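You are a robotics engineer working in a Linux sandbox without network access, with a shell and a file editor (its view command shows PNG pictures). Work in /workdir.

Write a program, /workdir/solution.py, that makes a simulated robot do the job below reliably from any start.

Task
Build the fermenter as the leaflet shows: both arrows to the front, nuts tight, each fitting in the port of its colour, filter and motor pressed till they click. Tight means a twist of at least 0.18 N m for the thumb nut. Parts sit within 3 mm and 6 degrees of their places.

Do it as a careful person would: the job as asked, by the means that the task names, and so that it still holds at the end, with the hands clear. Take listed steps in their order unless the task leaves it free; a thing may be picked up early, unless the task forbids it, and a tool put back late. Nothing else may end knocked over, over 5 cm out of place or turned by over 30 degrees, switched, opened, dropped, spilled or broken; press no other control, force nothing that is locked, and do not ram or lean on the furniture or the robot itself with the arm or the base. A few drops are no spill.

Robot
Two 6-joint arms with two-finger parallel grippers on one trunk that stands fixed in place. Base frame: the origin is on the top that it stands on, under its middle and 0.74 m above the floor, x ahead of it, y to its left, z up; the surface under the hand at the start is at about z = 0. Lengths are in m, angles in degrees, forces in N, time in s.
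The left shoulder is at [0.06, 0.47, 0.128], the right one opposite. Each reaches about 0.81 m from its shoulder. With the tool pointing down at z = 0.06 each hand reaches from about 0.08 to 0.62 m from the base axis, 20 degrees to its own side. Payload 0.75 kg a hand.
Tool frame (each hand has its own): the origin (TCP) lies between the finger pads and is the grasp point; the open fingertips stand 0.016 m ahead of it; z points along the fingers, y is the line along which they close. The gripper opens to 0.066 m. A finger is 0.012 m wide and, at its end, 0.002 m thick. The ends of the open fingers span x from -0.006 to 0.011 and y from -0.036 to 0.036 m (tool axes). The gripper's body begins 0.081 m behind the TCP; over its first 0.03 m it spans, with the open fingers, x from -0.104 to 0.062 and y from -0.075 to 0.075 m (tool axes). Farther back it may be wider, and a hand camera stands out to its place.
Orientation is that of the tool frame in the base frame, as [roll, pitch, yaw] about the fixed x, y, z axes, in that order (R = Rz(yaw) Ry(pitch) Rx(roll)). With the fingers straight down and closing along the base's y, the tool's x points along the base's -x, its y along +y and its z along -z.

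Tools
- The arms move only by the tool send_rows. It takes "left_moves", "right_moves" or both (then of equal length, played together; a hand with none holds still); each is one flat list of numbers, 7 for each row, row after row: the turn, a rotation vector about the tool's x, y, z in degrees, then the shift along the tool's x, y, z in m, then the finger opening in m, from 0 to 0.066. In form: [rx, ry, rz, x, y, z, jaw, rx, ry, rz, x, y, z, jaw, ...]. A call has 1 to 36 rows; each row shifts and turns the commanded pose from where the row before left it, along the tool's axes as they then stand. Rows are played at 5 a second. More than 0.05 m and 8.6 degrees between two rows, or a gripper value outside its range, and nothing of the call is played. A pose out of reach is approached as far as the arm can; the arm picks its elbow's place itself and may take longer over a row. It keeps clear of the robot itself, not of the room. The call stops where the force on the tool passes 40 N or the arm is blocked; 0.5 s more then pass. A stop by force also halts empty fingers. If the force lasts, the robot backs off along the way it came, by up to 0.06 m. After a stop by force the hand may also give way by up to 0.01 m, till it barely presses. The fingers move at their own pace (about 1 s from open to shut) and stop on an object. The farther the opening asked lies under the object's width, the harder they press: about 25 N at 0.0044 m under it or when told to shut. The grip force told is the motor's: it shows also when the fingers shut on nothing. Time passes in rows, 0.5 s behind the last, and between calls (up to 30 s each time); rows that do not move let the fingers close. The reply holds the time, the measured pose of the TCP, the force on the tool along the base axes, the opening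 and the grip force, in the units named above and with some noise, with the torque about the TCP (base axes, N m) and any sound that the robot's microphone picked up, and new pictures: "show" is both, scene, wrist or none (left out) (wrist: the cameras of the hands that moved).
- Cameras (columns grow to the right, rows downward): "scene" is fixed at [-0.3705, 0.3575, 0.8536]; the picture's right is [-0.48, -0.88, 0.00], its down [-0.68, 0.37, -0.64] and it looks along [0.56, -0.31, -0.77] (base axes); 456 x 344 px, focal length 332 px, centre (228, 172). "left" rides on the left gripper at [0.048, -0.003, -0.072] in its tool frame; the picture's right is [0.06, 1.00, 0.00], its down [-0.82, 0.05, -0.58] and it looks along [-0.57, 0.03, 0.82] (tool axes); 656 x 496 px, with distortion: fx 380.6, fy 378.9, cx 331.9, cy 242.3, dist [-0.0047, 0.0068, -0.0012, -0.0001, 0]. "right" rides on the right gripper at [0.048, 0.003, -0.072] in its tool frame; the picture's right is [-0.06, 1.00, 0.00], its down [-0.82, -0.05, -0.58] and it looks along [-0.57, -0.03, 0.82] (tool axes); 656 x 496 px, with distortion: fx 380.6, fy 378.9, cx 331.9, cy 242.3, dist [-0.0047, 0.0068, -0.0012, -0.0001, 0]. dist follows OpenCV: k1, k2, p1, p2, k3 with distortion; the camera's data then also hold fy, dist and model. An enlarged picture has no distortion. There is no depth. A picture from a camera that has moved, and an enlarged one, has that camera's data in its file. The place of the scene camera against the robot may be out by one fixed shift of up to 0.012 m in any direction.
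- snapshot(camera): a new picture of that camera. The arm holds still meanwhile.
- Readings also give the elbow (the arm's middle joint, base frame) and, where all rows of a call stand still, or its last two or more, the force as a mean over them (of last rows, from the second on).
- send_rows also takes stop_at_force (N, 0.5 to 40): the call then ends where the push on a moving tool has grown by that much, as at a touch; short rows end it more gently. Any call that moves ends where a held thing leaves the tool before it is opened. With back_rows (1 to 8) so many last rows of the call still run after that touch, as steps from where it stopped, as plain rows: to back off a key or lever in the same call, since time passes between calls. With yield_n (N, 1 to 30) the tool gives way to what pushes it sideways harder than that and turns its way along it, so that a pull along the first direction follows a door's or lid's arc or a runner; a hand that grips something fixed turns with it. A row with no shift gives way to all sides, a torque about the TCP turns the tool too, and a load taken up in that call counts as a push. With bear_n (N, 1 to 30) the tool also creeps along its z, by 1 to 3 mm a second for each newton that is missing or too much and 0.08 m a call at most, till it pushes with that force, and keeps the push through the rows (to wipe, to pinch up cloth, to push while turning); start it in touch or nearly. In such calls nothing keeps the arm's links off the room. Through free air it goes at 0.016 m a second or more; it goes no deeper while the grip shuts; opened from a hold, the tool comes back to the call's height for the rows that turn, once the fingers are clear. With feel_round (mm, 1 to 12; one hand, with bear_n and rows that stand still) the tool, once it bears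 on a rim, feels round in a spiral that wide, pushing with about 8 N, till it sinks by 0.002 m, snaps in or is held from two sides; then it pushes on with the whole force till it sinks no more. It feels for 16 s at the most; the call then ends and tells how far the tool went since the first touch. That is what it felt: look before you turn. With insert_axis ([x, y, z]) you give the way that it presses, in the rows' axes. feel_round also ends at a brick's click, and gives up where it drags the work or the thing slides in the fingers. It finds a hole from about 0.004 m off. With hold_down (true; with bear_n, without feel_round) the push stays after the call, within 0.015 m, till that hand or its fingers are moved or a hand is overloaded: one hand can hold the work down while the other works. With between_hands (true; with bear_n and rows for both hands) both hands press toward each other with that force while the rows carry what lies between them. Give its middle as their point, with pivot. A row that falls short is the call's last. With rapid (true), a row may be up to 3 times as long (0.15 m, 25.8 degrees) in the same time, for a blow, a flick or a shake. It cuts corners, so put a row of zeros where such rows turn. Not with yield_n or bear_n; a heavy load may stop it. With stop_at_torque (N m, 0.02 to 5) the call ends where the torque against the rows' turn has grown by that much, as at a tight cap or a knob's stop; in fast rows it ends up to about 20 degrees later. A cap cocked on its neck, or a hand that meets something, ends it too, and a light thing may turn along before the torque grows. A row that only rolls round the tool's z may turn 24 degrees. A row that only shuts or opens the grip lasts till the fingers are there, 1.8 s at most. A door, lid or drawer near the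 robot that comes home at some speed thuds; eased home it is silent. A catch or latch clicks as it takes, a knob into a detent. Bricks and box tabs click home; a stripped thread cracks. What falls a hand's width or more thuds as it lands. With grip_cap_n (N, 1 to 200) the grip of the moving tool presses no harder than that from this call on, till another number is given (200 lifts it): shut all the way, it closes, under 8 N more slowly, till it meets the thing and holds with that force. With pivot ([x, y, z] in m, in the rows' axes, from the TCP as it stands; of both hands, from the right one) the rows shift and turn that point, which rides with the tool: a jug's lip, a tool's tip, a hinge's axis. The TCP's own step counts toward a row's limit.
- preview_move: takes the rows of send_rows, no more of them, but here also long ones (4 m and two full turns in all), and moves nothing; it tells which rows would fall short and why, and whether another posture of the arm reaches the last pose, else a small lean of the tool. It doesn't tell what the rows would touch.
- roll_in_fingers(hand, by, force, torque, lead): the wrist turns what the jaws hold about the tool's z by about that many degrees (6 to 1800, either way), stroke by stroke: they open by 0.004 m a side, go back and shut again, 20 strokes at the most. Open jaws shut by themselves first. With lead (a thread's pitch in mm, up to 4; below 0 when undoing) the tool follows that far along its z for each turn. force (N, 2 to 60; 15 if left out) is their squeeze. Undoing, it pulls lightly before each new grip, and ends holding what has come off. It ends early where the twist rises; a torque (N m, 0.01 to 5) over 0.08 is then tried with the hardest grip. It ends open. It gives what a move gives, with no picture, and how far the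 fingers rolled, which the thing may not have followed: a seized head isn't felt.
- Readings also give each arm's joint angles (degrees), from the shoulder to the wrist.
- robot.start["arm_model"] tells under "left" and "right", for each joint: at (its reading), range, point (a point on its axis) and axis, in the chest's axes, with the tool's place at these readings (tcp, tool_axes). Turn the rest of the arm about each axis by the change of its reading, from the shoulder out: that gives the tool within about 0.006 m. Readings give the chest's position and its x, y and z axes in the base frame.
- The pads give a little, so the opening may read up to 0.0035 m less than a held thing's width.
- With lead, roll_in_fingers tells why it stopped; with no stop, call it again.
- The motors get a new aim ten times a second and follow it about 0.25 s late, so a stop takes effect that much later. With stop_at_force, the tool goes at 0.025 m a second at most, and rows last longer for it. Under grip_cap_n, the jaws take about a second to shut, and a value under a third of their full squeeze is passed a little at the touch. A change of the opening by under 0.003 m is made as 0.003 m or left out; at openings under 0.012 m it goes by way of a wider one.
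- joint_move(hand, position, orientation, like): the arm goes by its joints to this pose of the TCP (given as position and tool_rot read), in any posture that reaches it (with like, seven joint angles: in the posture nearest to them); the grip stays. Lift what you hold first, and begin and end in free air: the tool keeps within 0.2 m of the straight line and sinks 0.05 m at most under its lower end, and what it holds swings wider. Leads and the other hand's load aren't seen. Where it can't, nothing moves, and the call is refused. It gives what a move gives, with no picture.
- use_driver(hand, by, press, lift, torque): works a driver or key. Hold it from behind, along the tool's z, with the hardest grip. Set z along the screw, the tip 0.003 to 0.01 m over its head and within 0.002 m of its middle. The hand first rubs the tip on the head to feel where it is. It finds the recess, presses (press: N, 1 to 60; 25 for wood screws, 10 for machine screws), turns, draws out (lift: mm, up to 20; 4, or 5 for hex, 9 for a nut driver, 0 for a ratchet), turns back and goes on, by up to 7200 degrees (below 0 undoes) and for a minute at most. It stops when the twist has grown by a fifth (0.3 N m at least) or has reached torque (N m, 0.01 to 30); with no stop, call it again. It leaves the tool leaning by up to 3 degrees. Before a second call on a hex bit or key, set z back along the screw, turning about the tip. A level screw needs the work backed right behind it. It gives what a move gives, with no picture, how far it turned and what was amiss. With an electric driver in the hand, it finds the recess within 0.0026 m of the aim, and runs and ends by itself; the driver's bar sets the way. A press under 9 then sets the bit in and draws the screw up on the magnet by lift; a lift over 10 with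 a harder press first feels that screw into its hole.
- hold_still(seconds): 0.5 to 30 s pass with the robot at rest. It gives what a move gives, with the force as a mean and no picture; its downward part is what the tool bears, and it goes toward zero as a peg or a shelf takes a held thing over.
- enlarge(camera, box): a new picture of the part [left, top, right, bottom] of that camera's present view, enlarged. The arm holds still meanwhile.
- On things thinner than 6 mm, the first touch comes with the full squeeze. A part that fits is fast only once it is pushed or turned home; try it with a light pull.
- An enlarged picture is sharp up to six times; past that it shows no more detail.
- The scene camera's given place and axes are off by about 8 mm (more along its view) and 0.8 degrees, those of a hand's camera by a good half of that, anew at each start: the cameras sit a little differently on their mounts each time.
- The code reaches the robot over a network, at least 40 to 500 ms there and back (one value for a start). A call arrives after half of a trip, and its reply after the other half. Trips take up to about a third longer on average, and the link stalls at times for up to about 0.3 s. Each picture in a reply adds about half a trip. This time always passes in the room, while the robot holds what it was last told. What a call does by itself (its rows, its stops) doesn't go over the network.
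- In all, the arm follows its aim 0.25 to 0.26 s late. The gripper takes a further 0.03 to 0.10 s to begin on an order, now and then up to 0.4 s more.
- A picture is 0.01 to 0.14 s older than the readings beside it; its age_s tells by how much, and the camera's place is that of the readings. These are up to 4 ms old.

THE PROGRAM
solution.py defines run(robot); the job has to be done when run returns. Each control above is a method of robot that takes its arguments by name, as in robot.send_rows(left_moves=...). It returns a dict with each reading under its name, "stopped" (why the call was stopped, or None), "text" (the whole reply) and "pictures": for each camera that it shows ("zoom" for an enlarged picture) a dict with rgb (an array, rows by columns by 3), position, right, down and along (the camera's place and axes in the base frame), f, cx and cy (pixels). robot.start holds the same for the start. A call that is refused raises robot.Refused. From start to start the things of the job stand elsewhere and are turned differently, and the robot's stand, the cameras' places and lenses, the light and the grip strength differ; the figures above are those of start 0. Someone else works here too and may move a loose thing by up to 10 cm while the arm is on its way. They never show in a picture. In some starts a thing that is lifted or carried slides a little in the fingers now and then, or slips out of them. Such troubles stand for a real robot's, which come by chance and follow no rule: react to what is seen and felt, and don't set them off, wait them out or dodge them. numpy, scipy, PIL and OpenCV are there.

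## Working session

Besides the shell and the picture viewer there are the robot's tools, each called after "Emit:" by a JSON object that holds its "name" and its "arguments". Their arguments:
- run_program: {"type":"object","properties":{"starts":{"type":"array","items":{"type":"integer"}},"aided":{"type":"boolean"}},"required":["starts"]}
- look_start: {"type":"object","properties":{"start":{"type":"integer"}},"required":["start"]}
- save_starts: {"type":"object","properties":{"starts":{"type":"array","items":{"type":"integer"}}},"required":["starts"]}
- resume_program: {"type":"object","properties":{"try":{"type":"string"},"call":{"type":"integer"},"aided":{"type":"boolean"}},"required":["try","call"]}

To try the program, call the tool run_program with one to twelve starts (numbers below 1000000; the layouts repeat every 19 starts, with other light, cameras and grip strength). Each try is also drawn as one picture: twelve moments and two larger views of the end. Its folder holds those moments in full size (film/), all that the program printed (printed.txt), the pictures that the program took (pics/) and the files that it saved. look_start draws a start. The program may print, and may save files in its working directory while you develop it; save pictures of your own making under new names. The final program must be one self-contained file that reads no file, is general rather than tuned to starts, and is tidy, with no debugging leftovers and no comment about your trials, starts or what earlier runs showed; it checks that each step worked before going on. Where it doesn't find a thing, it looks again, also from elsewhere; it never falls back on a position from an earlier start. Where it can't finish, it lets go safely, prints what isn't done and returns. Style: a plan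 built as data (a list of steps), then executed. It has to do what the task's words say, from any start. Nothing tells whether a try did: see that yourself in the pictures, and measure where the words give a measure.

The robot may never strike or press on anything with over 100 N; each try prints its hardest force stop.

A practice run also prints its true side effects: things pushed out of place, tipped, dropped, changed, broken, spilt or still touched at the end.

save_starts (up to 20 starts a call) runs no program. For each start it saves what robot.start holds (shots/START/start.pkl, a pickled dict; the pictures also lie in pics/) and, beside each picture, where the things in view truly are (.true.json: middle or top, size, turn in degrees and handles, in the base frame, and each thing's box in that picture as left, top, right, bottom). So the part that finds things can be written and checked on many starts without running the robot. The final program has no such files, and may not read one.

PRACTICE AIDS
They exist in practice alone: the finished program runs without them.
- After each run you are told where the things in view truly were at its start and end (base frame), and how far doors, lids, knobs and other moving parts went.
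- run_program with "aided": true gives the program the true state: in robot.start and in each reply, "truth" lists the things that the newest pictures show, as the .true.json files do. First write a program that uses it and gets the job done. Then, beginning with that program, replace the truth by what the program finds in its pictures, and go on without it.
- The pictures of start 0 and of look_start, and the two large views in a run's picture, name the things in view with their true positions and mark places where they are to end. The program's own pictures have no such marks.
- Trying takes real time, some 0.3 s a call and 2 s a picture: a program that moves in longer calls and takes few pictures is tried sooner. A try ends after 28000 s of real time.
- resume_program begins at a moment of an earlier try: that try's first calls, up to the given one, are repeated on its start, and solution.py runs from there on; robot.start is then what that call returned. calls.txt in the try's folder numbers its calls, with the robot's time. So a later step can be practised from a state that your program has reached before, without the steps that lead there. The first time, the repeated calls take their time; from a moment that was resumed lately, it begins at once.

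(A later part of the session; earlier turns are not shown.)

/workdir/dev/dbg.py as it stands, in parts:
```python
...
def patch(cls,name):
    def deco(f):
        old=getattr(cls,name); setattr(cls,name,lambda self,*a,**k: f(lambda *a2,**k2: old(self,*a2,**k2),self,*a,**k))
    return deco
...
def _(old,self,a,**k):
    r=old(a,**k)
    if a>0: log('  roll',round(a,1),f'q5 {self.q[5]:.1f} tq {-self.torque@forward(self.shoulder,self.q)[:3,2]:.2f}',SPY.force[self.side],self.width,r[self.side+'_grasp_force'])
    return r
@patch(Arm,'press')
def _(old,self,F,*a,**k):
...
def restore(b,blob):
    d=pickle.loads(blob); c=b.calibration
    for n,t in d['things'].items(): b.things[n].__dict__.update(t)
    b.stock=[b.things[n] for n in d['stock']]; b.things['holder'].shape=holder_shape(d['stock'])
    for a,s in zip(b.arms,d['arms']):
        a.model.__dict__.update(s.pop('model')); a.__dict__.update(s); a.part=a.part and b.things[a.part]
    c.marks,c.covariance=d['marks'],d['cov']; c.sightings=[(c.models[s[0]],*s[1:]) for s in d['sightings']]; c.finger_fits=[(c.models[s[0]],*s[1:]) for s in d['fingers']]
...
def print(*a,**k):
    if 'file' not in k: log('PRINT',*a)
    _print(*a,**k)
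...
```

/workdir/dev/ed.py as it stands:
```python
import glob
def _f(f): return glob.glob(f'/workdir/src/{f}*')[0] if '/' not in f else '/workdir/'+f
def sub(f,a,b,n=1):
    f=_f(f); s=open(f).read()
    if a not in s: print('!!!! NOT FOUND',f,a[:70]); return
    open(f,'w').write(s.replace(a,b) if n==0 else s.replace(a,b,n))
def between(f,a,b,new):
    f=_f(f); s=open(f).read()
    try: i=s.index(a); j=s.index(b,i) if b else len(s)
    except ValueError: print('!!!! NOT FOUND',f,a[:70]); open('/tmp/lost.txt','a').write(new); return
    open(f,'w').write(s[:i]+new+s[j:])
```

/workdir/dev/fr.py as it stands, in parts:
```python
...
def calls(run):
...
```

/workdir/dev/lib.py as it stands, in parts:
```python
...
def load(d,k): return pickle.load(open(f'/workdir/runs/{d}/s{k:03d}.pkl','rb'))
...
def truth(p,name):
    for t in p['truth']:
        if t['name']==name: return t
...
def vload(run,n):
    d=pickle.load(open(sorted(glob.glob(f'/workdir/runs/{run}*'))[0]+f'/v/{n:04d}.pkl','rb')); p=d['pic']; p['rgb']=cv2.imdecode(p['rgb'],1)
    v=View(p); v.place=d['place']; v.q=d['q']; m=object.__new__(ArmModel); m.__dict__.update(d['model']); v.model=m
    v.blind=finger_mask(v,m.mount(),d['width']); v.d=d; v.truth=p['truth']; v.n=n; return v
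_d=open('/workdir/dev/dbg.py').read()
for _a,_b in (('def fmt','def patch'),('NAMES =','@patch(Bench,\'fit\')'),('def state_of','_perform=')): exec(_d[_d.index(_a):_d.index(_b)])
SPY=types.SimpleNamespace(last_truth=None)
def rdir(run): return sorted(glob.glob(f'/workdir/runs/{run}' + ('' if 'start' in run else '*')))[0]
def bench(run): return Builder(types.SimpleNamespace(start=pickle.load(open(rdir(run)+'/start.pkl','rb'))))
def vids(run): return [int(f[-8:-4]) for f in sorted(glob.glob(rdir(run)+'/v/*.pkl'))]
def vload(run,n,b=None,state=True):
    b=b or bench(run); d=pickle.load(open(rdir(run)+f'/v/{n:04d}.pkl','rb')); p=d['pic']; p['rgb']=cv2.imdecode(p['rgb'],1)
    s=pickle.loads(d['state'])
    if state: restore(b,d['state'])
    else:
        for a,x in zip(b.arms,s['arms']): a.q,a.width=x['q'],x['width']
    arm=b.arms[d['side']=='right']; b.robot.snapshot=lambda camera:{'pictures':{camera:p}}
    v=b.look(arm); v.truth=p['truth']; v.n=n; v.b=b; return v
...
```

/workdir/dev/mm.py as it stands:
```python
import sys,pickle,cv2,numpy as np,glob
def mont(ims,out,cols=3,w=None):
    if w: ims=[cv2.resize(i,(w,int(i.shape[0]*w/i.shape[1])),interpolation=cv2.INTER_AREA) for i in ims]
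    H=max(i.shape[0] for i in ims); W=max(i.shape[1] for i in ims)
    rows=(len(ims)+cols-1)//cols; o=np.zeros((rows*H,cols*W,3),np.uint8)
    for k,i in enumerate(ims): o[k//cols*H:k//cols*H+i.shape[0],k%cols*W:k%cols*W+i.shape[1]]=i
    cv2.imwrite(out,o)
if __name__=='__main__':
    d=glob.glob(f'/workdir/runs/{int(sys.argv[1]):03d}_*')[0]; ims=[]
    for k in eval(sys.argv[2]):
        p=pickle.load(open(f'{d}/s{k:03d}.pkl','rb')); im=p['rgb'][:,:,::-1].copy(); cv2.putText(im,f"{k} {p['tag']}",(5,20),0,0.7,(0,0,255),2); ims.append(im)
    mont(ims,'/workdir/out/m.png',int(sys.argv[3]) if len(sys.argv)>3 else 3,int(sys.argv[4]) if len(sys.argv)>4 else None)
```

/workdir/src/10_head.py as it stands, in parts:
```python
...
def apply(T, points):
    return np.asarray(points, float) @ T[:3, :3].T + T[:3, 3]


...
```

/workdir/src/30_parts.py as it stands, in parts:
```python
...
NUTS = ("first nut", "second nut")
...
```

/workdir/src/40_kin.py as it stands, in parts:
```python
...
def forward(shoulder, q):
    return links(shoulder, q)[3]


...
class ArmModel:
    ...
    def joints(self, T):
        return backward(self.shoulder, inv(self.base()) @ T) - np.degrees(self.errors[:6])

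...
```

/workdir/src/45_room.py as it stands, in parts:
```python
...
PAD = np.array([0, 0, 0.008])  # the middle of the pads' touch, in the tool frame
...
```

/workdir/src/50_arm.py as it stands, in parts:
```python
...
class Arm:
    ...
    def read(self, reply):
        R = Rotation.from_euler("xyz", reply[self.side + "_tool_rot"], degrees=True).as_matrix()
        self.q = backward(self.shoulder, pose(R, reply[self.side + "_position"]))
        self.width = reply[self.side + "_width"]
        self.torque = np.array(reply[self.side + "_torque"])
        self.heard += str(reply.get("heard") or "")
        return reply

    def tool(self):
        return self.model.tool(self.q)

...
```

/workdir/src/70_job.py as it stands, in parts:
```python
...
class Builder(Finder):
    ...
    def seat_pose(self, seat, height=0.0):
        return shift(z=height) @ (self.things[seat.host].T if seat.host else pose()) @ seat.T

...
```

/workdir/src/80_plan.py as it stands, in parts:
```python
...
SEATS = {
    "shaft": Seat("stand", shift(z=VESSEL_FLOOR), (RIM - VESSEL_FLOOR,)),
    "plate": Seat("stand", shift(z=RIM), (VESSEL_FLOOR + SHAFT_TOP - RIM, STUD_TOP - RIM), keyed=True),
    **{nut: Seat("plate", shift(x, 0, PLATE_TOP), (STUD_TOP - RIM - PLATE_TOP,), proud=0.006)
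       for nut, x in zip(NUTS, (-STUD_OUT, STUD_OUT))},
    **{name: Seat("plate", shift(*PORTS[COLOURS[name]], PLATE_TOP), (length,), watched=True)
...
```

Emit:
{"name": "run_program", "arguments": {"starts": [22,24,27,28,29,30], "aided": true}}

```text
start 22: the program ran to its end; ended at 1212 s after 679 calls; force stops 0; side effects: none; picture: runs/023_start22/film.png
truly, at the start (base frame, m): stirrer shaft middle [0.319, 0.0, 0.073], turned 88.0 degrees; head plate middle [0.035, 0.268, 0.017], turned 136.0 degrees; acidity probe middle [0.257, -0.327, 0.082], turned -89.0 degrees; oxygen probe middle [0.256, -0.272, 0.082], turned -89.0 degrees; temperature probe middle [0.2, -0.273, 0.084], turned -89.0 degrees; air pipe middle [0.199, -0.218, 0.079], turned -89.0 degrees; condenser middle [0.255, -0.217, 0.131], turned -89.0 degrees; thumb nut middle [0.279, 0.19, 0.009], turned 96.0 degrees; thumb nut middle [0.234, 0.25, 0.009], turned 66.0 degrees; air filter middle [0.201, -0.328, 0.122], turned 91.0 degrees; stirrer motor middle [0.095, -0.195, 0.018], turned 20.0 degrees; probe holder middle [0.228, -0.273, 0.057], turned -89.0 degrees; reagent jar cap middle [0.548, 0.56, 0.098], turned -75.0 degrees; reagent jar middle [0.548, 0.56, 0.052], turned -75.0 degrees; leaflet middle [0.502, 0.177, 0.133], turned -88.0 degrees
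truly, at the end (base frame, m): stirrer shaft middle [0.168, -0.05, 0.109], turned 109.0 degrees; head plate middle [0.168, -0.049, 0.155], turned -91.0 degrees; acidity probe middle [0.14, -0.029, 0.124], turned 4.0 degrees; oxygen probe middle [0.139, -0.069, 0.124], turned -90.0 degrees; temperature probe middle [0.177, -0.082, 0.126], turned -41.0 degrees; air pipe middle [0.178, -0.016, 0.121], turned -56.0 degrees; condenser middle [0.202, -0.05, 0.173], turned -101.0 degrees; thumb nut middle [0.168, -0.128, 0.155], turned -80.0 degrees; thumb nut middle [0.168, 0.028, 0.154], turned -25.0 degrees; air filter middle [0.178, -0.016, 0.194], turned 147.0 degrees; stirrer motor middle [0.168, -0.049, 0.204], turned -26.0 degrees; probe holder middle [0.228, -0.273, 0.057], turned -89.0 degrees; reagent jar cap middle [0.548, 0.56, 0.098], turned -75.0 degrees; reagent jar middle [0.548, 0.56, 0.052], turned -75.0 degrees; leaflet middle [0.502, 0.177, 0.133], turned -88.0 degrees
place motor: the motor is not where it was
The fermenter is built.

start 24: the program ran to its end; ended at 685 s after 402 calls; force stops 0; side effects: none; picture: runs/023_start24/film.png
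truly, at the start (base frame, m): stirrer shaft middle [0.191, 0.284, 0.073], turned -65.0 degrees; head plate middle [0.018, 0.277, 0.017], turned -114.0 degrees; acidity probe middle [0.332, -0.281, 0.082], turned -72.0 degrees; oxygen probe middle [0.314, -0.229, 0.082], turned -72.0 degrees; temperature probe middle [0.261, -0.247, 0.084], turned -72.0 degrees; air pipe middle [0.244, -0.195, 0.079], turned -72.0 degrees; condenser middle [0.297, -0.177, 0.131], turned -72.0 degrees; thumb nut middle [0.184, 0.4, 0.009], turned 147.0 degrees; thumb nut middle [0.24, 0.378, 0.009], turned 77.0 degrees; air filter middle [0.278, -0.299, 0.122], turned 108.0 degrees; stirrer motor middle [0.095, -0.184, 0.018], turned 106.0 degrees; probe holder middle [0.288, -0.238, 0.057], turned -72.0 degrees; fermenter stand middle [0.168, 0.05, 0.079], turned -90.0 degrees; leaflet middle [0.452, 0.331, 0.133], turned -76.0 degrees
truly, at the end (base frame, m): stirrer shaft middle [0.164, 0.043, 0.109], turned -100.0 degrees; head plate middle [0.163, 0.043, 0.155], turned -96.0 degrees; acidity probe middle [0.332, -0.281, 0.082], turned -72.0 degrees; oxygen probe middle [0.314, -0.229, 0.082], turned -72.0 degrees; temperature probe middle [0.261, -0.247, 0.084], turned -72.0 degrees; air pipe middle [0.244, -0.195, 0.079], turned -72.0 degrees; condenser middle [0.297, -0.177, 0.131], turned -72.0 degrees; thumb nut middle [0.172, 0.12, 0.154], turned 35.0 degrees; thumb nut middle [0.156, -0.036, 0.155], turned 66.0 degrees; air filter middle [0.278, -0.299, 0.122], turned 108.0 degrees; stirrer motor middle [0.095, -0.184, 0.018], turned 106.0 degrees; leaflet middle [0.452, 0.331, 0.133], turned -76.0 degrees; probe holder middle [0.288, -0.238, 0.057], turned -72.0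 degrees; glass slide carton middle [0.548, -0.53, 0.014], turned -83.0 degrees
tighten second nut: the second nut does not get tight
tighten second nut: the second nut does not get tight
tighten second nut: the second nut does not get tight
tighten second nut: the second nut does not get tight
tighten second nut: the second nut does not get tight
Not done: tighten second nut, place red, place blue, place yellow, place green, place condenser, place filter, click filter, place motor, click motor

start 27: the program ran to its end; ended at 1179 s after 613 calls; force stops 0; side effects: none; picture: runs/023_start27/film.png
truly, at the start (base frame, m): stirrer shaft middle [0.178, 0.243, 0.073], turned 91.0 degrees; head plate middle [0.017, 0.275, 0.017], turned 98.0 degrees; acidity probe middle [0.281, -0.235, 0.082], turned -73.0 degrees; oxygen probe middle [0.264, -0.182, 0.082], turned -73.0 degrees; temperature probe middle [0.211, -0.199, 0.084], turned -73.0 degrees; air pipe middle [0.194, -0.147, 0.079], turned -73.0 degrees; condenser middle [0.248, -0.13, 0.131], turned -73.0 degrees; thumb nut middle [0.257, 0.323, 0.009], turned 74.0 degrees; thumb nut middle [0.212, 0.407, 0.009], turned -64.0 degrees; air filter middle [0.227, -0.252, 0.122], turned 107.0 degrees; stirrer motor middle [0.078, -0.283, 0.018], turned -113.0 degrees; probe holder middle [0.237, -0.191, 0.057], turned -73.0 degrees; fermenter stand middle [0.168, 0.05, 0.079], turned -90.0 degrees; leaflet middle [0.405, 0.369, 0.133], turned -88.0 degrees
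truly, at the end (base frame, m): stirrer shaft middle [0.169, 0.05, 0.109], turned 70.0 degrees; head plate middle [0.169, 0.051, 0.155], turned -90.0 degrees; acidity probe middle [0.142, 0.072, 0.124], turned -108.0 degrees; oxygen probe middle [0.141, 0.031, 0.124], turned -61.0 degrees; temperature probe middle [0.179, 0.019, 0.126], turned -29.0 degrees; air pipe middle [0.18, 0.083, 0.121], turned -80.0 degrees; condenser middle [0.203, 0.051, 0.173], turned -50.0 degrees; thumb nut middle [0.168, -0.028, 0.155], turned 44.0 degrees; thumb nut middle [0.168, 0.128, 0.154], turned -171.0 degrees; air filter middle [0.18, 0.083, 0.194], turned 170.0 degrees; stirrer motor middle [0.169, 0.051, 0.204], turned -99.0 degrees; leaflet middle [0.405, 0.369, 0.133], turned -88.0 degrees; probe holder middle [0.237, -0.191, 0.057], turned -73.0 degrees; glass slide carton middle [0.548, -0.53, 0.014], turned -83.0 degrees
place motor: the motor is not where it was
The fermenter is built.

start 28: the program ran to its end; ended at 1214 s after 581 calls; force stops 0; side effects: none; picture: runs/023_start28/film.png
truly, at the start (base frame, m): stirrer shaft middle [0.178, 0.176, 0.073], turned -61.0 degrees; head plate middle [0.019, 0.228, 0.017], turned 85.0 degrees; acidity probe middle [0.304, -0.403, 0.082], turned -78.0 degrees; oxygen probe middle [0.293, -0.349, 0.082], turned -78.0 degrees; temperature probe middle [0.238, -0.361, 0.084], turned -78.0 degrees; condenser middle [0.281, -0.296, 0.131], turned -78.0 degrees; thumb nut middle [0.29, 0.165, 0.009], turned 100.0 degrees; air filter middle [0.249, -0.415, 0.122], turned 102.0 degrees; stirrer motor middle [0.085, -0.265, 0.018], turned -136.0 degrees; probe holder middle [0.265, -0.355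, 0.057], turned -78.0 degrees; reagent jar cap middle [0.548, 0.56, 0.098], turned -75.0 degrees; reagent jar middle [0.548, 0.56, 0.052], turned -75.0 degrees; leaflet middle [0.501, 0.212, 0.133], turned -94.0 degrees
truly, at the end (base frame, m): stirrer shaft middle [0.168, -0.05, 0.109], turned -71.0 degrees; head plate middle [0.168, -0.05, 0.155], turned -90.0 degrees; acidity probe middle [0.14, -0.03, 0.124], turned 40.0 degrees; oxygen probe middle [0.14, -0.07, 0.124], turned -89.0 degrees; temperature probe middle [0.178, -0.083, 0.126], turned 11.0 degrees; air pipe middle [0.178, -0.018, 0.121], turned -60.0 degrees; condenser middle [0.202, -0.049, 0.173], turned -80.0 degrees; thumb nut middle [0.168, 0.028, 0.154], turned 89.0 degrees; thumb nut middle [0.168, -0.128, 0.155], turned -126.0 degrees; air filter middle [0.178, -0.018, 0.194], turned -162.0 degrees; stirrer motor middle [0.168, -0.05, 0.204], turned -28.0 degrees; probe holder middle [0.265, -0.355, 0.057], turned -78.0 degrees; reagent jar cap middle [0.548, 0.56, 0.098], turned -75.0 degrees; reagent jar middle [0.548, 0.56, 0.052], turned -75.0 degrees; leaflet middle [0.501, 0.212, 0.133], turned -94.0 degrees
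The fermenter is built.

start 29: the program ran to its end; ended at 765 s after 366 calls; force stops 0; side effects: none; picture: runs/023_start29/film.png
truly, at the start (base frame, m): stirrer shaft middle [0.249, 0.254, 0.073], turned -166.0 degrees; head plate middle [0.07, 0.265, 0.017], turned -94.0 degrees; acidity probe middle [0.347, -0.274, 0.082], turned -54.0 degrees; oxygen probe middle [0.315, -0.23, 0.082], turned -54.0 degrees; temperature probe middle [0.269, -0.263, 0.084], turned -54.0 degrees; air pipe middle [0.237, -0.219, 0.079], turned -54.0 degrees; condenser middle [0.282, -0.186, 0.131], turned -54.0 degrees; thumb nut middle [0.273, 0.41, 0.009], turned 63.0 degrees; thumb nut middle [0.216, 0.345, 0.009], turned 149.0 degrees; air filter middle [0.302, -0.307, 0.122], turned 126.0 degrees; stirrer motor middle [0.09, -0.189, 0.018], turned -3.0 degrees; probe holder middle [0.292, -0.246, 0.057], turned -54.0 degrees; leaflet middle [0.455, 0.292, 0.133], turned -90.0 degrees; fermenter stand middle [0.168, 0.05, 0.079], turned -90.0 degrees
truly, at the end (base frame, m): stirrer shaft middle [0.156, 0.045, 0.109], turned 155.0 degrees; head plate middle [0.156, 0.045, 0.155], turned -99.0 degrees; acidity probe middle [0.347, -0.274, 0.082], turned -54.0 degrees; oxygen probe middle [0.315, -0.23, 0.082], turned -54.0 degrees; temperature probe middle [0.269, -0.263, 0.084], turned -54.0 degrees; air pipe middle [0.237, -0.219, 0.079], turned -54.0 degrees; condenser middle [0.282, -0.186, 0.131], turned -54.0 degrees; thumb nut middle [0.167, 0.121, 0.154], turned -78.0 degrees; thumb nut middle [0.144, -0.033, 0.155], turned -159.0 degrees; air filter middle [0.302, -0.307, 0.122], turned 126.0 degrees; stirrer motor middle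 [0.09, -0.189, 0.018], turned -3.0 degrees; probe holder middle [0.292, -0.246, 0.057], turned -54.0 degrees; leaflet middle [0.455, 0.292, 0.133], turned -90.0 degrees; reagent jar cap middle [0.548, 0.66, 0.098], turned -75.0 degrees; glass slide carton middle [0.548, -0.53, 0.014], turned -83.0 degrees; reagent jar middle [0.548, 0.66, 0.052], turned -75.0 degrees
tighten second nut: the second nut does not get tight
tighten second nut: the second nut does not get tight
tighten second nut: the second nut does not get tight
tighten second nut: the second nut does not get tight
tighten second nut: the second nut does not get tight
Not done: tighten second nut, place red, place blue, place yellow, place green, place condenser, place filter, click filter, place motor, click motor

start 30: the program ran to its end; ended at 1253 s after 606 calls; force stops 0; side effects: none; picture: runs/023_start30/film.png
truly, at the start (base frame, m): stirrer shaft middle [0.284, 0.144, 0.073], turned -175.0 degrees; head plate middle [0.039, 0.256, 0.017], turned -74.0 degrees; acidity probe middle [0.29, -0.334, 0.082], turned -119.0 degrees; oxygen probe middle [0.317, -0.286, 0.082], turned -119.0 degrees; temperature probe middle [0.268, -0.259, 0.084], turned -119.0 degrees; air pipe middle [0.295, -0.211, 0.079], turned -119.0 degrees; condenser middle [0.344, -0.238, 0.131], turned -119.0 degrees; thumb nut middle [0.162, 0.218, 0.009], turned 85.0 degrees; thumb nut middle [0.332, 0.275, 0.009], turned 95.0 degrees; air filter middle [0.242, -0.307, 0.122], turned 61.0 degrees; stirrer motor middle [0.05, -0.288, 0.018], turned -84.0 degrees; fermenter stand middle [0.168, -0.05, 0.079], turned -90.0 degrees; probe holder middle [0.293, -0.272, 0.057], turned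 -119.0 degrees; leaflet middle [0.504, 0.219, 0.133], turned -85.0 degrees; glass slide carton middle [0.548, -0.63, 0.014], turned -83.0 degrees
truly, at the end (base frame, m): stirrer shaft middle [0.168, -0.049, 0.109], turned 155.0 degrees; head plate middle [0.168, -0.05, 0.155], turned -90.0 degrees; acidity probe middle [0.139, -0.029, 0.124], turned -20.0 degrees; oxygen probe middle [0.14, -0.07, 0.124], turned -100.0 degrees; temperature probe middle [0.178, -0.081, 0.126], turned -40.0 degrees; air pipe middle [0.177, -0.018, 0.121], turned -70.0 degrees; condenser middle [0.201, -0.049, 0.173], turned -123.0 degrees; thumb nut middle [0.168, 0.028, 0.154], turned 14.0 degrees; thumb nut middle [0.168, -0.128, 0.155], turned -85.0 degrees; air filter middle [0.177, -0.018, 0.194], turned 131.0 degrees; stirrer motor middle [0.168, -0.05, 0.204], turned -31.0 degrees; probe holder middle [0.293, -0.272, 0.057], turned -119.0 degrees; reagent jar cap middle [0.548, 0.56, 0.098], turned -75.0 degrees; reagent jar middle [0.548, 0.56, 0.052], turned -75.0 degrees; leaflet middle [0.504, 0.219, 0.133], turned -85.0 degrees
place first nut: the first nut is not where it was
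The fermenter is built.
```

```bash
cd /workdir; python dev/brief.py 023 "tighten|<<|JAM" 520
```

```text
== 023_start22 679 END t=1212 real=1455
124 tighten first nut:RRRRRRR !tqR 0.08 0.02 .08 .16 .18 .21 .24 .25 .27 .27 .33 .41 l.fir 69/83(-4,3,1)
232 tighten second nut:RRRRR !tqR .07 .09 .06 .08 .08 .03 .07 .05 .06 .06 .05 .03 .10 .06 .04 .03 .04 .03 .08 .05 .06 .05 .14 .12 .08 .13 .15 .10 .08 .12 .10 .08 .09R !tqR .11 .11 .13 .10 .08 .13 .14 .15 .15 .14 .17 .16 .16 .20 .18 .19 .20 .12 .13 .11 .15 .16 .16 .17 .16 .19 .13 .14 .21 .21 .17 .23 .18 !tqR !371['stopped in row 2 (right hand): the held thing left the tool; the com .12 .02 .04 .11 .11 .09 .16 .22 .20 .17 .19 .17 .14 .12 .15 .12 .18 .19 .22 .24 .24 .26 .23 .30 .30 .33 .26 .29 .30 .23 .32 .34 .29 r.se
597 place motor: 37T/r/-100 r.mot 100/138(-3,2,0) r.mot 89/108(-3,2,0) r.HAND 48/77(-3,4,-1).pIN 24p/r/30 r.mot 122/131(0,2,-2) r.mot 24/36(-1,3,-1) <<623 the motor is not where it was>> loc(-2,4,0) 24p/r/30 r.mot 123/131(0,2,-1) r.mot 27/40(-1,3,-1) r.pla 31/38(-4,3,0) l.pla 155/158(-3,3,0) l.HAND 71/96(-4,2,-1)...........pIN l.pla 142/145(-3,3,0) l.mot 91/109(-3,2,0)
677 stand_back None: <<679 The fermenter is built.>>
== 023_start24 402 END t=685 real=830
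107 tighten first nut:RRRRRRR !tqR .20 .18 .23 .26 .34 .34 .37 l.fir 69/82(13,0,0)
179 place second nut: 13p/l/0 l.sec 72/83(11,0,-1) l.sec 68/82(11,0,0) l.pla 59/64(14,0,0) l.HAND 43/53(14,-1,0)........ppJAM@200 l.pla 60/70(14,0,0) l.HAND 37/51(14,0,0)[0,-6,0,0,0,0].......pIN l.sec 69/82(14,0,-2)
215 tighten second nut:RRRRRR !tqR .15 .14 .10 .17 .20 .14 .12 .14 .13 .16 .15 .18 .18 .11 .10 .14 .09 .13 .14 .11 .11 .05 .05 0.00 0.07 .13 .18 .14 .17 .16 .20 .19 .17 !tqR .08 0.01 .04 .04 .13 .20 .21 .12 .21 .22 .23 .26 .24 .33 .30 .29 .22 .10 .13 .04 .08 .18 !336['stopped in row 2 (right hand): the held thing left the tool; the com 0.04 0.01 .01 .02 .04 .03 .00 .00 .02 .02 .02 !tqR <<369 the second nut does not get tight>> !375['stopped in row 4 (right hand): the held thing left the tool; the com <<376 the seco
398 stand_back None: <<402 tighten second nut, place red, place blue, place yellow, place green, >>
== 023_start27 613 END t=1179 real=1402
55 place plate: 13s/l/0 l.pla 413/416(-3,0,0) l.pla 340/360(-3,1,0) l.sta 8/10(-3,2,0) l.HAND 179/220(-2,2,1)[-1,16,-3,-1,0,2]........pp.pppppJAM@82 l.sta 0/0(-2,2,0) l.HAND 182/217(-2,2,0)[0,9,-1,0,0,0].........pIN l.pla 256/262(-3,2,0)
118 tighten first nut:RRRRRRR !tqR .12 .11 .19 .13 .07 .06 0.05 .09 .21 .23 .22 .26 .26 .31 .34 .36 l.fir 70/82(-3,2,1)
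199 place second nut: 13p/l/0 l.sec 72/83(-3,2,0) l.sec 73/83(-4,3,0) l.pla 57/64(-2,1,0) l.HAND 42/54(-2,3,0)[0,0,0,-3,0,1].....ppJAM@220 l.pla 65/81(-2,1,0) l.HAND 49/53(-2,2,1)...pIN l.sec 79/83(-2,3,0)
231 tighten second nut:RRRRRR !tqR .09 .12 .15 .06 .15 .16 .13 .08 .14 .11 .09 .14 .13 .15 .20 .16 .12 .21 .22 .18 .21 .16 .22 .24 .23 .26 .24 .22 .22 .24 .25 .29 .28 !tqR .20 .24 .29 .31 .26 .30 .33 .33 .36 .37 r.sec 63/82(-2,3,0)
538 place motor: 37T/r/100 r.mot 108/163(0,2,-2) r.mot 106/162(0,2,-1) r.HAND 94/137(-1,0,0).pIN 25p/r/30 r.mot 117/134(-4,2,0) r.mot 23/44(-3,2,0) <<559 the motor is not where it was>> loc(-1,2,0) 25p/r/-50 r.mot 109/164(1,2,0) r.mot 89/134(0,2,0) r.pla 0/0(-2,2,0) l.pla 168/176(-3,2,0) l.HAND 70/106(-2,1,0)[0,0,0,3,0,2]..........pIN l.pla 158/167(-3,2,0) l.mot 97/141(-2,2,0)
611 stand_back None: <<613 The fermenter is built.>>
== 023_start28 581 END t=1214 real=1384
56 place plate: 14s/l/-10 l.pla 387/401(0,1,0) l.pla 332/352(-1,1,0) l.sta 0/0(-2,1,0) l.HAND 167/195(-2,1,1)[-1,0,-8,-2,0,0]................ppJAM@89 l.sta 0/0(-2,1,0) l.HAND 170/194(-2,0,0)............pIN l.pla 289/298(-2,1,1)
133 tighten first nut:RRRRRRRR !tqR .17 .19 .21 .23 .28 .36 .39 l.fir 65/82(-2,0,0)
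212 place second nut: 20p/l/30 l.sec 65/81(-1,1,-1) l.sec 60/70(0,1,0) l.pla 138/158(-2,1,1) l.HAND 31/43(-3,0,0).........ppJAM@238 l.pla 146/171(-2,1,1) l.HAND 38/54(-2,1,1)[0,-8,0,0,0,-1]....pp.ppppIN l.sec 69/78(-3,1,0)
256 tighten second nut:RRRRRRR !tqR .22 .18 .24 .21 .17 .17 .22 .21 .25 .25 .21 .21 .24 .22 .34 .24 .24 .31 .25 .32 .28 .30 .29 .35 .39 r.sec 75/83(-2,0,0)
579 stand_back None: <<581 The fermenter is built.>>
== 023_start29 366 END t=765 real=857
114 tighten first nut:RRRRRRR !tqR .11 .05 0.05 .16 .12 .15 .22 .25 .22 .22 .28 .38 .46 l.fir 62/82(2,-2,0)
220 tighten second nut:RRRRRRR !tqR !281['stopped in row 2 (right hand): the held thing left the tool; the com .17 .21 .24 .23 .24 .24 .26 .26 .22 .25 .26 .28 .31 .04 .15 .02 .09 .13 .18 .25 .30 .29 .24 .09 .14 .22 !315['stopped in row 2 (right hand): the held thing left the tool; the com .00 .02 .02 .03 0.03 .00 .03 <<333 the second nut does not get tight>> <<341 the second nut does not get tight>> <<348 the second nut does not get tight>> <<355 the second nut does not get tight>> <<362 the second nut does not get
362 stand_back None: <<366 tighten second nut, place red, place blue, place yellow, place green, >>
== 023_start30 606 END t=1252 real=1462
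98 place first nut: 12p/l/0 l.fir 75/82(1,1,0) l.fir 1/82(64,-57,0) <<102 the first nut is not where it was>> loc(0,1,0) 13p/l/0 l.fir 73/83(0,1,0) l.fir 70/82(0,1,0) l.pla 169/180(2,1,1) l.HAND 43/54(1,2,0).....ppIN l.fir 72/83(1,2,0)
127 tighten first nut:RRRRRRR !tqR .19 .23 .24 .19 .13 .16 .11 0.09 .10 .16 .25 .25 .37 .44 l.fir 62/82(1,1,1)
231 tighten second nut:RRRRRR !tqR .11 .10 .11 .17 .08 .12 .13 .09 .08 .15 .19 .13 .14 .17 .20 .18 .11 .15 .19 .14 .14 .12 0.08 0.01 .08 .12 .18 .19 .25 .21 .23 .23 .25 !tqR .26 .15 .12 0.02 .00 .10 .23 .27 .27 .25 .32 .29 .30 .31 .36 .31 .35 .35 .35 .33 .40 r.sec 70/82(2,2,0)
604 stand_back None: <<606 The fermenter is built.>>
```

```bash
cd /workdir && cat > dev/t1.py <<'E'
exec(open('/workdir/dev/lib.py').read())
import re
run=sys.argv[1]; lo,hi=map(int,sys.argv[2].split('-')); step=int(sys.argv[3]) if len(sys.argv)>3 else 1
b=bench(run); f=open(rdir(run)+'/joints.pkl','rb'); J={}
while True:
    try: r=pickle.load(f); J[r[0]]=r
    except EOFError: break
n,blob=pickle.load(open(rdir(run)+'/state/tighten_second nut.pkl','rb')); restore(b,blob)
for l in open(rdir(run)+'/calls.log'):
    n=int(l.split()[0])
    if lo<=n<=hi and n in J and (n-lo)%step==0:
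        _,side,aim,q,*_=J[n]; arm=b.arms[side=='right']
        d=eval(re.search(r"\{'position.*?\}",l)[0]); T=arm.model.tool(q)
        p=apply(T,PAD); p=min((p-b.seat_pose(SEATS[k],0.013)[:3,3] for k in NUTS),key=norm)
        print(n,f'q5 {q[5]:.0f}',(aim-q).round(1),'p',(p*1000).round(1),'ax',np.degrees(T[:2,2]).round(1),'F',np.round(d['contact_force']).astype(int),f"tq{-np.dot(d['torque'],forward(arm.shoulder,q)[:3,2]):.2f}",'w',round(d['width']*1000,1),round(d['grasp_force']))
E
python dev/t1.py 023_start24 218-232 | tr -s ' '; python dev/t1.py 023_start24 256-340 2 | tr -s ' '
```

```text
218 q5 -149 [ 0.3 -0.6 -1. -0.5 0.2 -0. ] p [ 0.6 -0.1 30.8] ax [-0.5 -0.2] F [ -2 -10 -2] tq-0.01 w 66.1 0
219 q5 -149 [ 0.5 -1.2 -0.6 -0.7 0.1 0.1] p [ 0.9 0.4 -0.6] ax [-0.2 0.1] F [ 3 10 4] tq0.00 w 38.0 0
220 q5 -149 [ 0.6 -1.2 -0.8 -0.6 0.3 0.4] p [ 1.8 -0. -1.9] ax [-0.1 0. ] F [2 6 2] tq0.04 w 25.4 9
221 q5 150 [ 0.5 -1.3 -0.8 -0.6 0.2 0.7] p [ 0.8 -0.2 -2. ] ax [-0.2 -0.1] F [2 4 0] tq0.06 w 25.0 9
222 q5 150 [ 0.4 -0.8 -0.8 -0.6 0.2 0.1] p [ 0.8 -0.2 -2. ] ax [-0.2 -0.1] F [1 2 0] tq0.05 w 25.0 8
223 q5 150 [ 0.4 -0.8 -0.8 -0.6 0.2 0.1] p [ 0.8 -0.2 -2. ] ax [-0.2 -0.1] F [-1 1 1] tq0.02 w 38.0 0
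224 q5 -149 [ 0.4 -0.8 -0.8 -0.6 0.2 0.2] p [ 0.4 -0.2 -2.1] ax [-0.2 -0.1] F [-1 -4 -2] tq0.01 w 38.0 0
225 q5 -149 [ 0.4 -1.4 -0.9 -0.6 0.1 0.2] p [-0. -0.2 -0.5] ax [ 0. -0.3] F [-1 -6 -4] tq-0.04 w 38.0 0
226 q5 -149 [ 0.6 -1.3 -1. -0.5 0.2 0.1] p [ 1.1 -0.4 -0.5] ax [ 0.1 -0.2] F [1 3 1] tq-0.09 w 26.5 8
227 q5 151 [ 0.5 -1.3 -1. -0.4 0.2 0.5] p [ 0.8 -0.8 -0.6] ax [ 0.2 -0.3] F [ 0 -2 0] tq0.03 w 26.5 9
228 q5 151 [ 0.4 -1. -0.7 -0.5 0. 0.2] p [ 0.9 -0.7 -0.6] ax [ 0.2 -0.3] F [2 4 3] tq0.01 w 26.5 9
229 q5 151 [ 0.4 -0.9 -0.7 -0.5 0. 0.2] p [ 0.9 -0.8 -0.6] ax [ 0.2 -0.3] F [ 0 -1 -1] tq-0.01 w 38.5 0
230 q5 -149 [ 0.4 -0.9 -0.7 -0.6 0.3 0. ] p [ 1. 0.3 -0.5] ax [0.2 0. ] F [2 7 4] tq-0.01 w 38.5 0
231 q5 -149 [ 0.4 -1.4 -0.8 -0.3 0.3 0.3] p [ 0.6 0.1 -1.4] ax [ 0.1 -0. ] F [ 3 11 2] tq-0.02 w 38.5 0
232 q5 -149 [ 0.5 -1.4 -1. -0.2 0.3 0.2] p [ 1. -1. -1.4] ax [ 0.1 -0.2] F [2 7 1] tq-0.00 w 24.7 9
256 q5 -149 [ 0.3 -0.6 -1.4 -0.3 0.6 0.2] p [-1.1 -1.6 -0.1] ax [ 0. -0.3] F [ -2 -10 -4] tq0.01 w 38.3 0
258 q5 -149 [ 0.5 -0.7 -1.2 -0.4 0.3 0.4] p [ 1.7 -0.4 0.7] ax [-0.2 -0.3] F [ -2 -12 0] tq0.00 w 25.7 9
260 q5 102 [ 0.1 -1. -0.8 -0.3 0. 0.9] p [-1.4 0.4 2. ] ax [-0.4 -0.4] F [ 1 3 -5] tq0.09 w 24.8 8
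262 q5 -149 [ 0.1 -1. -0.1 0.2 -0.2 0.6] p [0.9 1.8 5.4] ax [ 0.2 -0.1] F [ 0 -2 -5] tq-0.01 w 37.8 0
264 q5 -149 [ 0.1 -0. 0.1 0.4 -0. 0.2] p [ 0.4 -0.1 0.4] ax [0.5 0.3] F [2 5 4] tq0.00 w 37.8 0
266 q5 -149 [-0.2 0.4 -0.8 0.4 0.3 0.3] p [-0.6 -0.7 0.5] ax [-0. 0.1] F [-1 -4 -2] tq-0.01 w 37.8 0
268 q5 -147 [-0.1 0.4 -0.7 0.5 0.2 1.2] p [ 0.3 -1.3 0.4] ax [ 0. -0.] F [-3 -6 -1] tq0.15 w 26.1 24
270 q5 -141 [-0.1 0.4 -0.7 0.4 0.1 1.4] p [ 0.2 -1.3 0.4] ax [-0.1 -0.1] F [ -4 -14 0] tq0.10 w 26.1 24
272 q5 -135 [-0.1 0.4 -0.6 0.4 0.1 1.4] p [ 0.1 -1.2 0.4] ax [-0.1 -0.1] F [ -4 -14 -1] tq0.20 w 26.1 24
274 q5 -130 [-0. 0.3 -0.5 0.3 -0. 1.6] p [ 0.1 -1.1 0.4] ax [-0.2 -0.1] F [-2 -7 -1] tq0.12 w 26.1 24
276 q5 -124 [ 0. 0.2 -0.5 0.2 -0.1 1.8] p [ 0.1 -1. 0.4] ax [-0.3 -0.1] F [ -4 -14 -1] tq0.13 w 26.1 24
278 q5 -118 [-0. 0.2 -0.4 0.2 -0.1 1.6] p [-0. -0.9 0.4] ax [-0.3 -0.2] F [-1 -6 0] tq0.15 w 26.1 24
280 q5 -112 [-0. 0.3 -0.5 0.2 0. 1.7] p [-0. -0.9 0.3] ax [-0.3 -0.1] F [-2 -6 0] tq0.18 w 26.1 24
282 q5 -105 [-0. 0.2 -0.5 0.2 -0. 1.4] p [-0.1 -0.8 0.3] ax [-0.2 -0.1] F [ 0 -3 1] tq0.10 w 26.1 24
284 q5 -99 [-0. 0.3 -0.5 0.2 0.1 1.2] p [-0.1 -0.6 0.4] ax [-0.2 0. ] F [ 0 -3 0] tq0.09 w 26.1 24
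286 q5 -93 [-0. 0.3 -0.5 0.2 0.1 1.4] p [-0.3 -0.5 0.2] ax [-0.3 -0. ] F [-1 -6 0] tq0.14 w 26.1 24
288 q5 -87 [-0.1 0.2 -0.4 0.1 0. 1.2] p [-1.1 -0.1 0.6] ax [-0.3 0. ] F [-1 -4 1] tq0.11 w 25.9 24
290 q5 -81 [-0.1 0. -0.1 0.2 -0.3 0.7] p [-0.6 -0.1 0.6] ax [-0.3 -0.2] F [-2 -8 0] tq0.05 w 25.4 24
292 q5 -74 [-0. 0. -0.1 0.2 -0.3 0.4] p [-0. -0.3 0.3] ax [-0.3 -0.2] F [-1 -1 0] tq-0.07 w 24.5 24
294 q5 -70 [-0. 0. -0.2 0.1 -0.2 1.6] p [-0.2 -0.1 0.3] ax [-0.3 -0.2] F [-2 -6 0] tq0.18 w 24.3 24
296 q5 -64 [-0.1 0. -0.1 0.3 -0.2 1.6] p [-0.1 0.1 0.3] ax [-0.2 -0.1] F [ 0 0 -1] tq0.17 w 24.1 24
298 q5 -58 [-0. 0. -0.2 0.2 -0.2 1.9] p [-0. 0.1 0.3] ax [-0.3 -0.1] F [ 0 0 -1] tq0.20 w 24.1 24
300 q5 -51 [-0.1 0.1 -0.2 0.3 -0.1 1.4] p [0.1 0.3 0.3] ax [-0.2 -0. ] F [0 2 1] tq0.17 w 24.1 24
302 q5 -51 [-0.1 -0. -0.5 0.4 0.2 0.2] p [0.3 0.5 0.3] ax [-0.2 -0. ] F [-1 -3 -2] tq-0.03 w 38.2 0
304 q5 -149 [ 0.1 -0.6 0.1 -0.1 -0.3 0.4] p [0.5 0.2 0.9] ax [-0.4 -0. ] F [ 0 -1 -3] tq-0.04 w 38.2 0
306 q5 -128 [0. 0. 0. 0. 0. 0.] p [4. 0.8 1. ] ax [0.3 0.2] F [0 0 0] tq-0.05 w 25.0 8
308 q5 -129 [ 0.1 -0.2 0. -0. -0.4 0.6] p [3.9 0.7 1. ] ax [0.2 0.1] F [-2 -3 -1] tq0.02 w 37.6 0
310 q5 -149 [ 0. -0.8 0.2 -0.3 -0.3 0.7] p [-2. 0.8 -1. ] ax [-0.4 -0.1] F [ 3 12 1] tq0.01 w 37.6 0
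312 q5 -149 [-0.2 0.4 -0.5 -0.3 -0.3 0.5] p [ 0.1 -0.2 1.1] ax [-0.4 -0.2] F [ -2 -10 -3] tq-0.03 w 37.6 0
314 q5 -147 [-0.1 0.2 -0.1 -0.2 -0.7 1.5] p [ 1.3 -0.2 2.2] ax [-0.4 -0.4] F [ -4 -12 0] tq0.08 w 25.9 24
316 q5 -141 [ 0. 0.1 0. -0.2 -0.6 1. ] p [2.3 0.2 2. ] ax [-0.3 -0.3] F [-2 -6 0] tq0.04 w 24.8 24
318 q5 -135 [ 0.2 0.1 0.1 -0.2 -0.6 1.6] p [3.3 0.2 2.1] ax [-0.3 -0.3] F [ 0 -3 1] tq0.13 w 24.3 24
320 q5 -130 [ 0.1 0.1 0.1 -0.2 -0.6 2. ] p [3.2 0.1 2.1] ax [-0.3 -0.3] F [-2 -9 0] tq0.21 w 24.1 24
322 q5 -124 [ 0.1 0.1 0.2 -0.1 -0.7 2.2] p [3.5 0.1 2.1] ax [-0.2 -0.4] F [ 0 -8 0] tq0.21 w 24.1 24
324 q5 -118 [ 0.1 0.1 0. -0.1 -0.6 2.4] p [ 3.4 -0.1 1.8] ax [-0.2 -0.4] F [1 5 6] tq0.23 w 24.3 24
326 q5 -112 [ 0.2 0.2 -0. -0. -0.6 2.4] p [ 3.8 -0.3 1.8] ax [-0.2 -0.4] F [2 3 7] tq0.24 w 24.3 24
328 q5 -106 [ 0.2 0.1 0. -0. -0.7 2.4] p [ 4.5 -0.5 1.9] ax [-0.2 -0.4] F [2 5 7] tq0.30 w 24.5 24
330 q5 -100 [ 0.4 0.1 0.1 -0. -0.7 2.4] p [ 5.3 -0.6 1.9] ax [-0.2 -0.4] F [3 4 7] tq0.22 w 24.7 24
332 q5 -93 [ 0.6 0.1 0. -0. -0.8 1.5] p [ 7.2 -1.8 1.7] ax [-0.2 -0.5] F [ 1 -3 0] tq0.13 w 23.8 23
334 q5 -87 [ 1.2 0.1 0. 0.5 -1.2 1.4] p [12.9 -4.9 1.6] ax [ 0.1 -1.1] F [ 0 -12 0] tq0.08 w 18.5 24
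336 q5 -81 [0. 0. 0. 0. 0. 0.] p [19.8 -6.6 1.1] ax [ 0.3 -1. ] F [ 0 -1 -1] tq-0.04 w 0.0 18
338 q5 -75 [ 0. -0. -0. 0. 0. 0.3] p [19.9 -6.7 0.9] ax [ 0.3 -1.1] F [-1 -4 -1] tq0.01 w 0.0 19
340 q5 -69 [-0. 0. -0.1 -0. -0. 0.3] p [19.6 -7.1 0.8] ax [ 0.2 -1.1] F [1 3 1] tq0.04 w 0.0 19
```

View /workdir/runs/023_start24/film.png

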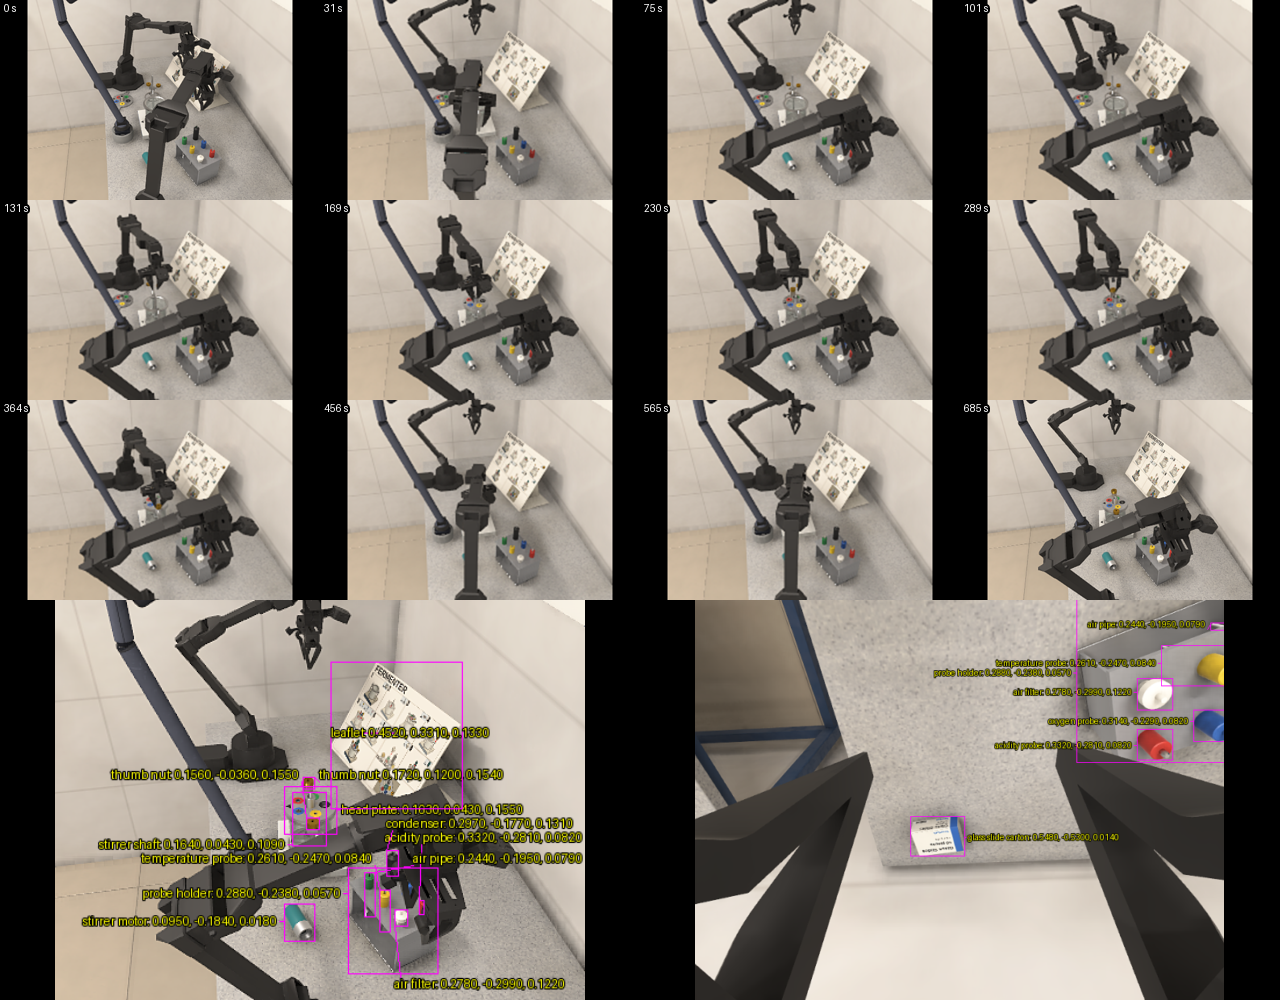

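```bash
cd /workdir && python - <<'E'
exec(open('/workdir/dev/ed.py').read())
sub('dev/dbg.py',"""SPY.force[self.side],self.width,r[self.side+'_grasp_force'])
    return r
@patch(Arm,'press')""","""np.round(SPY.force[self.side]).astype(int),self.width,f'lag {(self.aim-self.q)[5]:.1f}',nutinfo(self))
    return r
def nutinfo(arm):
    ts=[t for t in SPY.last_truth or [] if t['name']=='thumb nut']; ps=[t for t in SPY.last_truth or [] if t['name']=='head plate']
    if not ts or not ps: return ''
    p=apply(arm.tool(),PAD); t=min(ts,key=lambda t:norm(p-t['centre']))
    return f"nut {t['yaw']} {((p-t['centre'])*1000).round(0)} plate {ps[0]['centre']} {ps[0]['yaw']}"
@patch(Arm,'press')""")
E
cat src/*.py dev/dbg.py > solution.py; echo 'RESUME=("023_start24",("tighten","first nut")); STOP=("place","red")' >> solution.py
python - <<'E'
exec(open('/workdir/dev/lib.py').read())
ids=[n for n in vids('023_start24') if 178<n<216]; print(ids)
ims=[]
for n in ids[1:3]+ids[-1:]:
    v=vload('023_start24',n); t=min([t for t in v.truth if t['name']=='thumb nut'],key=lambda t:-(t['box'][2]-t['box'][0])) if 'box' in v.truth[0] else None
    ims.append(cv2.resize(v.rgb[150:370,220:440,::-1],None,fx=2,fy=2,interpolation=cv2.INTER_CUBIC))
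print(v.truth[0])
cv2.imwrite('/workdir/out/m.png',np.hstack(ims))
E
```

```text
[179, 181, 183, 190, 202, 215]
{'name': 'stirrer shaft', 'centre': [0.168, 0.051, 0.109], 'size': [0.094, 0.094, 0.146], 'yaw': -94.0, 'tilt': 0, 'foot_top_z': [0.036, 0.182]}
```

View /workdir/out/m.png

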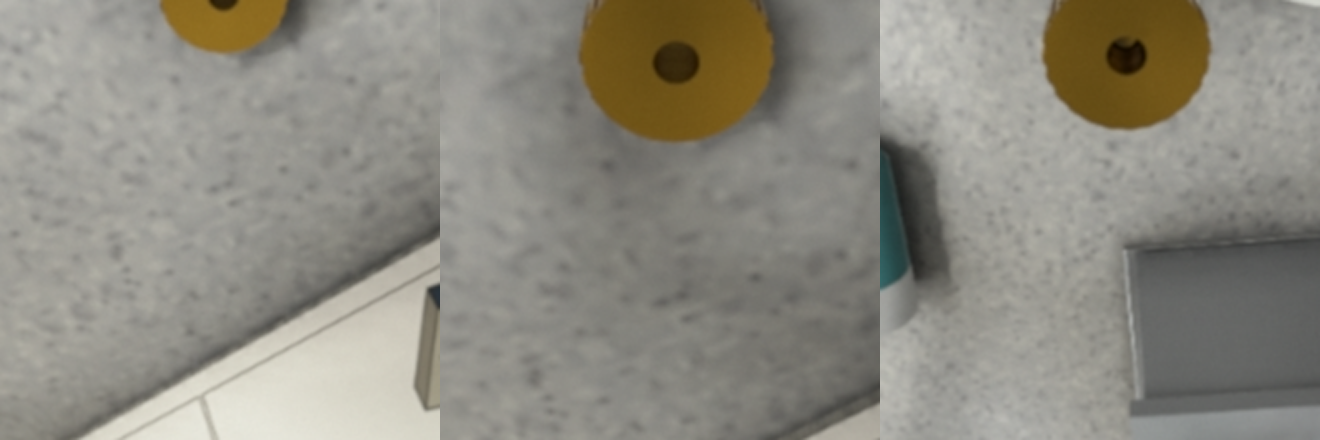

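Emit:
{"name": "resume_program", "arguments": {"try": "023_start24", "call": 107, "aided": true}}

```text
start 24: the program ran to its end; ended at 545 s after 235 calls; force stops 0; side effects: none; picture: runs/024_start24/film.png
truly, at the start (base frame, m): stirrer shaft middle [0.191, 0.284, 0.073], turned -65.0 degrees; head plate middle [0.018, 0.277, 0.017], turned -114.0 degrees; acidity probe middle [0.332, -0.281, 0.082], turned -72.0 degrees; oxygen probe middle [0.314, -0.229, 0.082], turned -72.0 degrees; temperature probe middle [0.261, -0.247, 0.084], turned -72.0 degrees; air pipe middle [0.244, -0.195, 0.079], turned -72.0 degrees; condenser middle [0.297, -0.177, 0.131], turned -72.0 degrees; thumb nut middle [0.184, 0.4, 0.009], turned 147.0 degrees; thumb nut middle [0.24, 0.378, 0.009], turned 77.0 degrees; air filter middle [0.278, -0.299, 0.122], turned 108.0 degrees; stirrer motor middle [0.095, -0.184, 0.018], turned 106.0 degrees; probe holder middle [0.288, -0.238, 0.057], turned -72.0 degrees; fermenter stand middle [0.168, 0.05, 0.079], turned -90.0 degrees; leaflet middle [0.452, 0.331, 0.133], turned -76.0 degrees
truly, at the end (base frame, m): stirrer shaft middle [0.168, 0.066, 0.109], turned -98.0 degrees; head plate middle [0.168, 0.066, 0.155], turned -94.0 degrees; acidity probe middle [0.332, -0.281, 0.082], turned -72.0 degrees; oxygen probe middle [0.314, -0.229, 0.082], turned -72.0 degrees; temperature probe middle [0.261, -0.247, 0.084], turned -72.0 degrees; air pipe middle [0.244, -0.195, 0.079], turned -72.0 degrees; condenser middle [0.297, -0.177, 0.131], turned -72.0 degrees; thumb nut middle [0.174, 0.143, 0.154], turned 30.0 degrees; thumb nut middle [0.24, 0.378, 0.009], turned 77.0 degrees; air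 filter middle [0.278, -0.299, 0.122], turned 108.0 degrees; stirrer motor middle [0.095, -0.184, 0.018], turned 106.0 degrees; leaflet middle [0.452, 0.331, 0.133], turned -76.0 degrees; probe holder middle [0.288, -0.238, 0.057], turned -72.0 degrees; glass slide carton middle [0.548, -0.53, 0.014], turned -83.0 degrees
tighten first nut: the first nut does not get tight
tighten first nut: the first nut does not get tight
tighten first nut: the first nut does not get tight
tighten first nut: the first nut does not get tight
tighten first nut: the first nut does not get tight
Not done: tighten first nut, place second nut, tighten second nut, place red, place blue, place yellow, place green, place condenser, place filter, click filter, place motor, click motor
```

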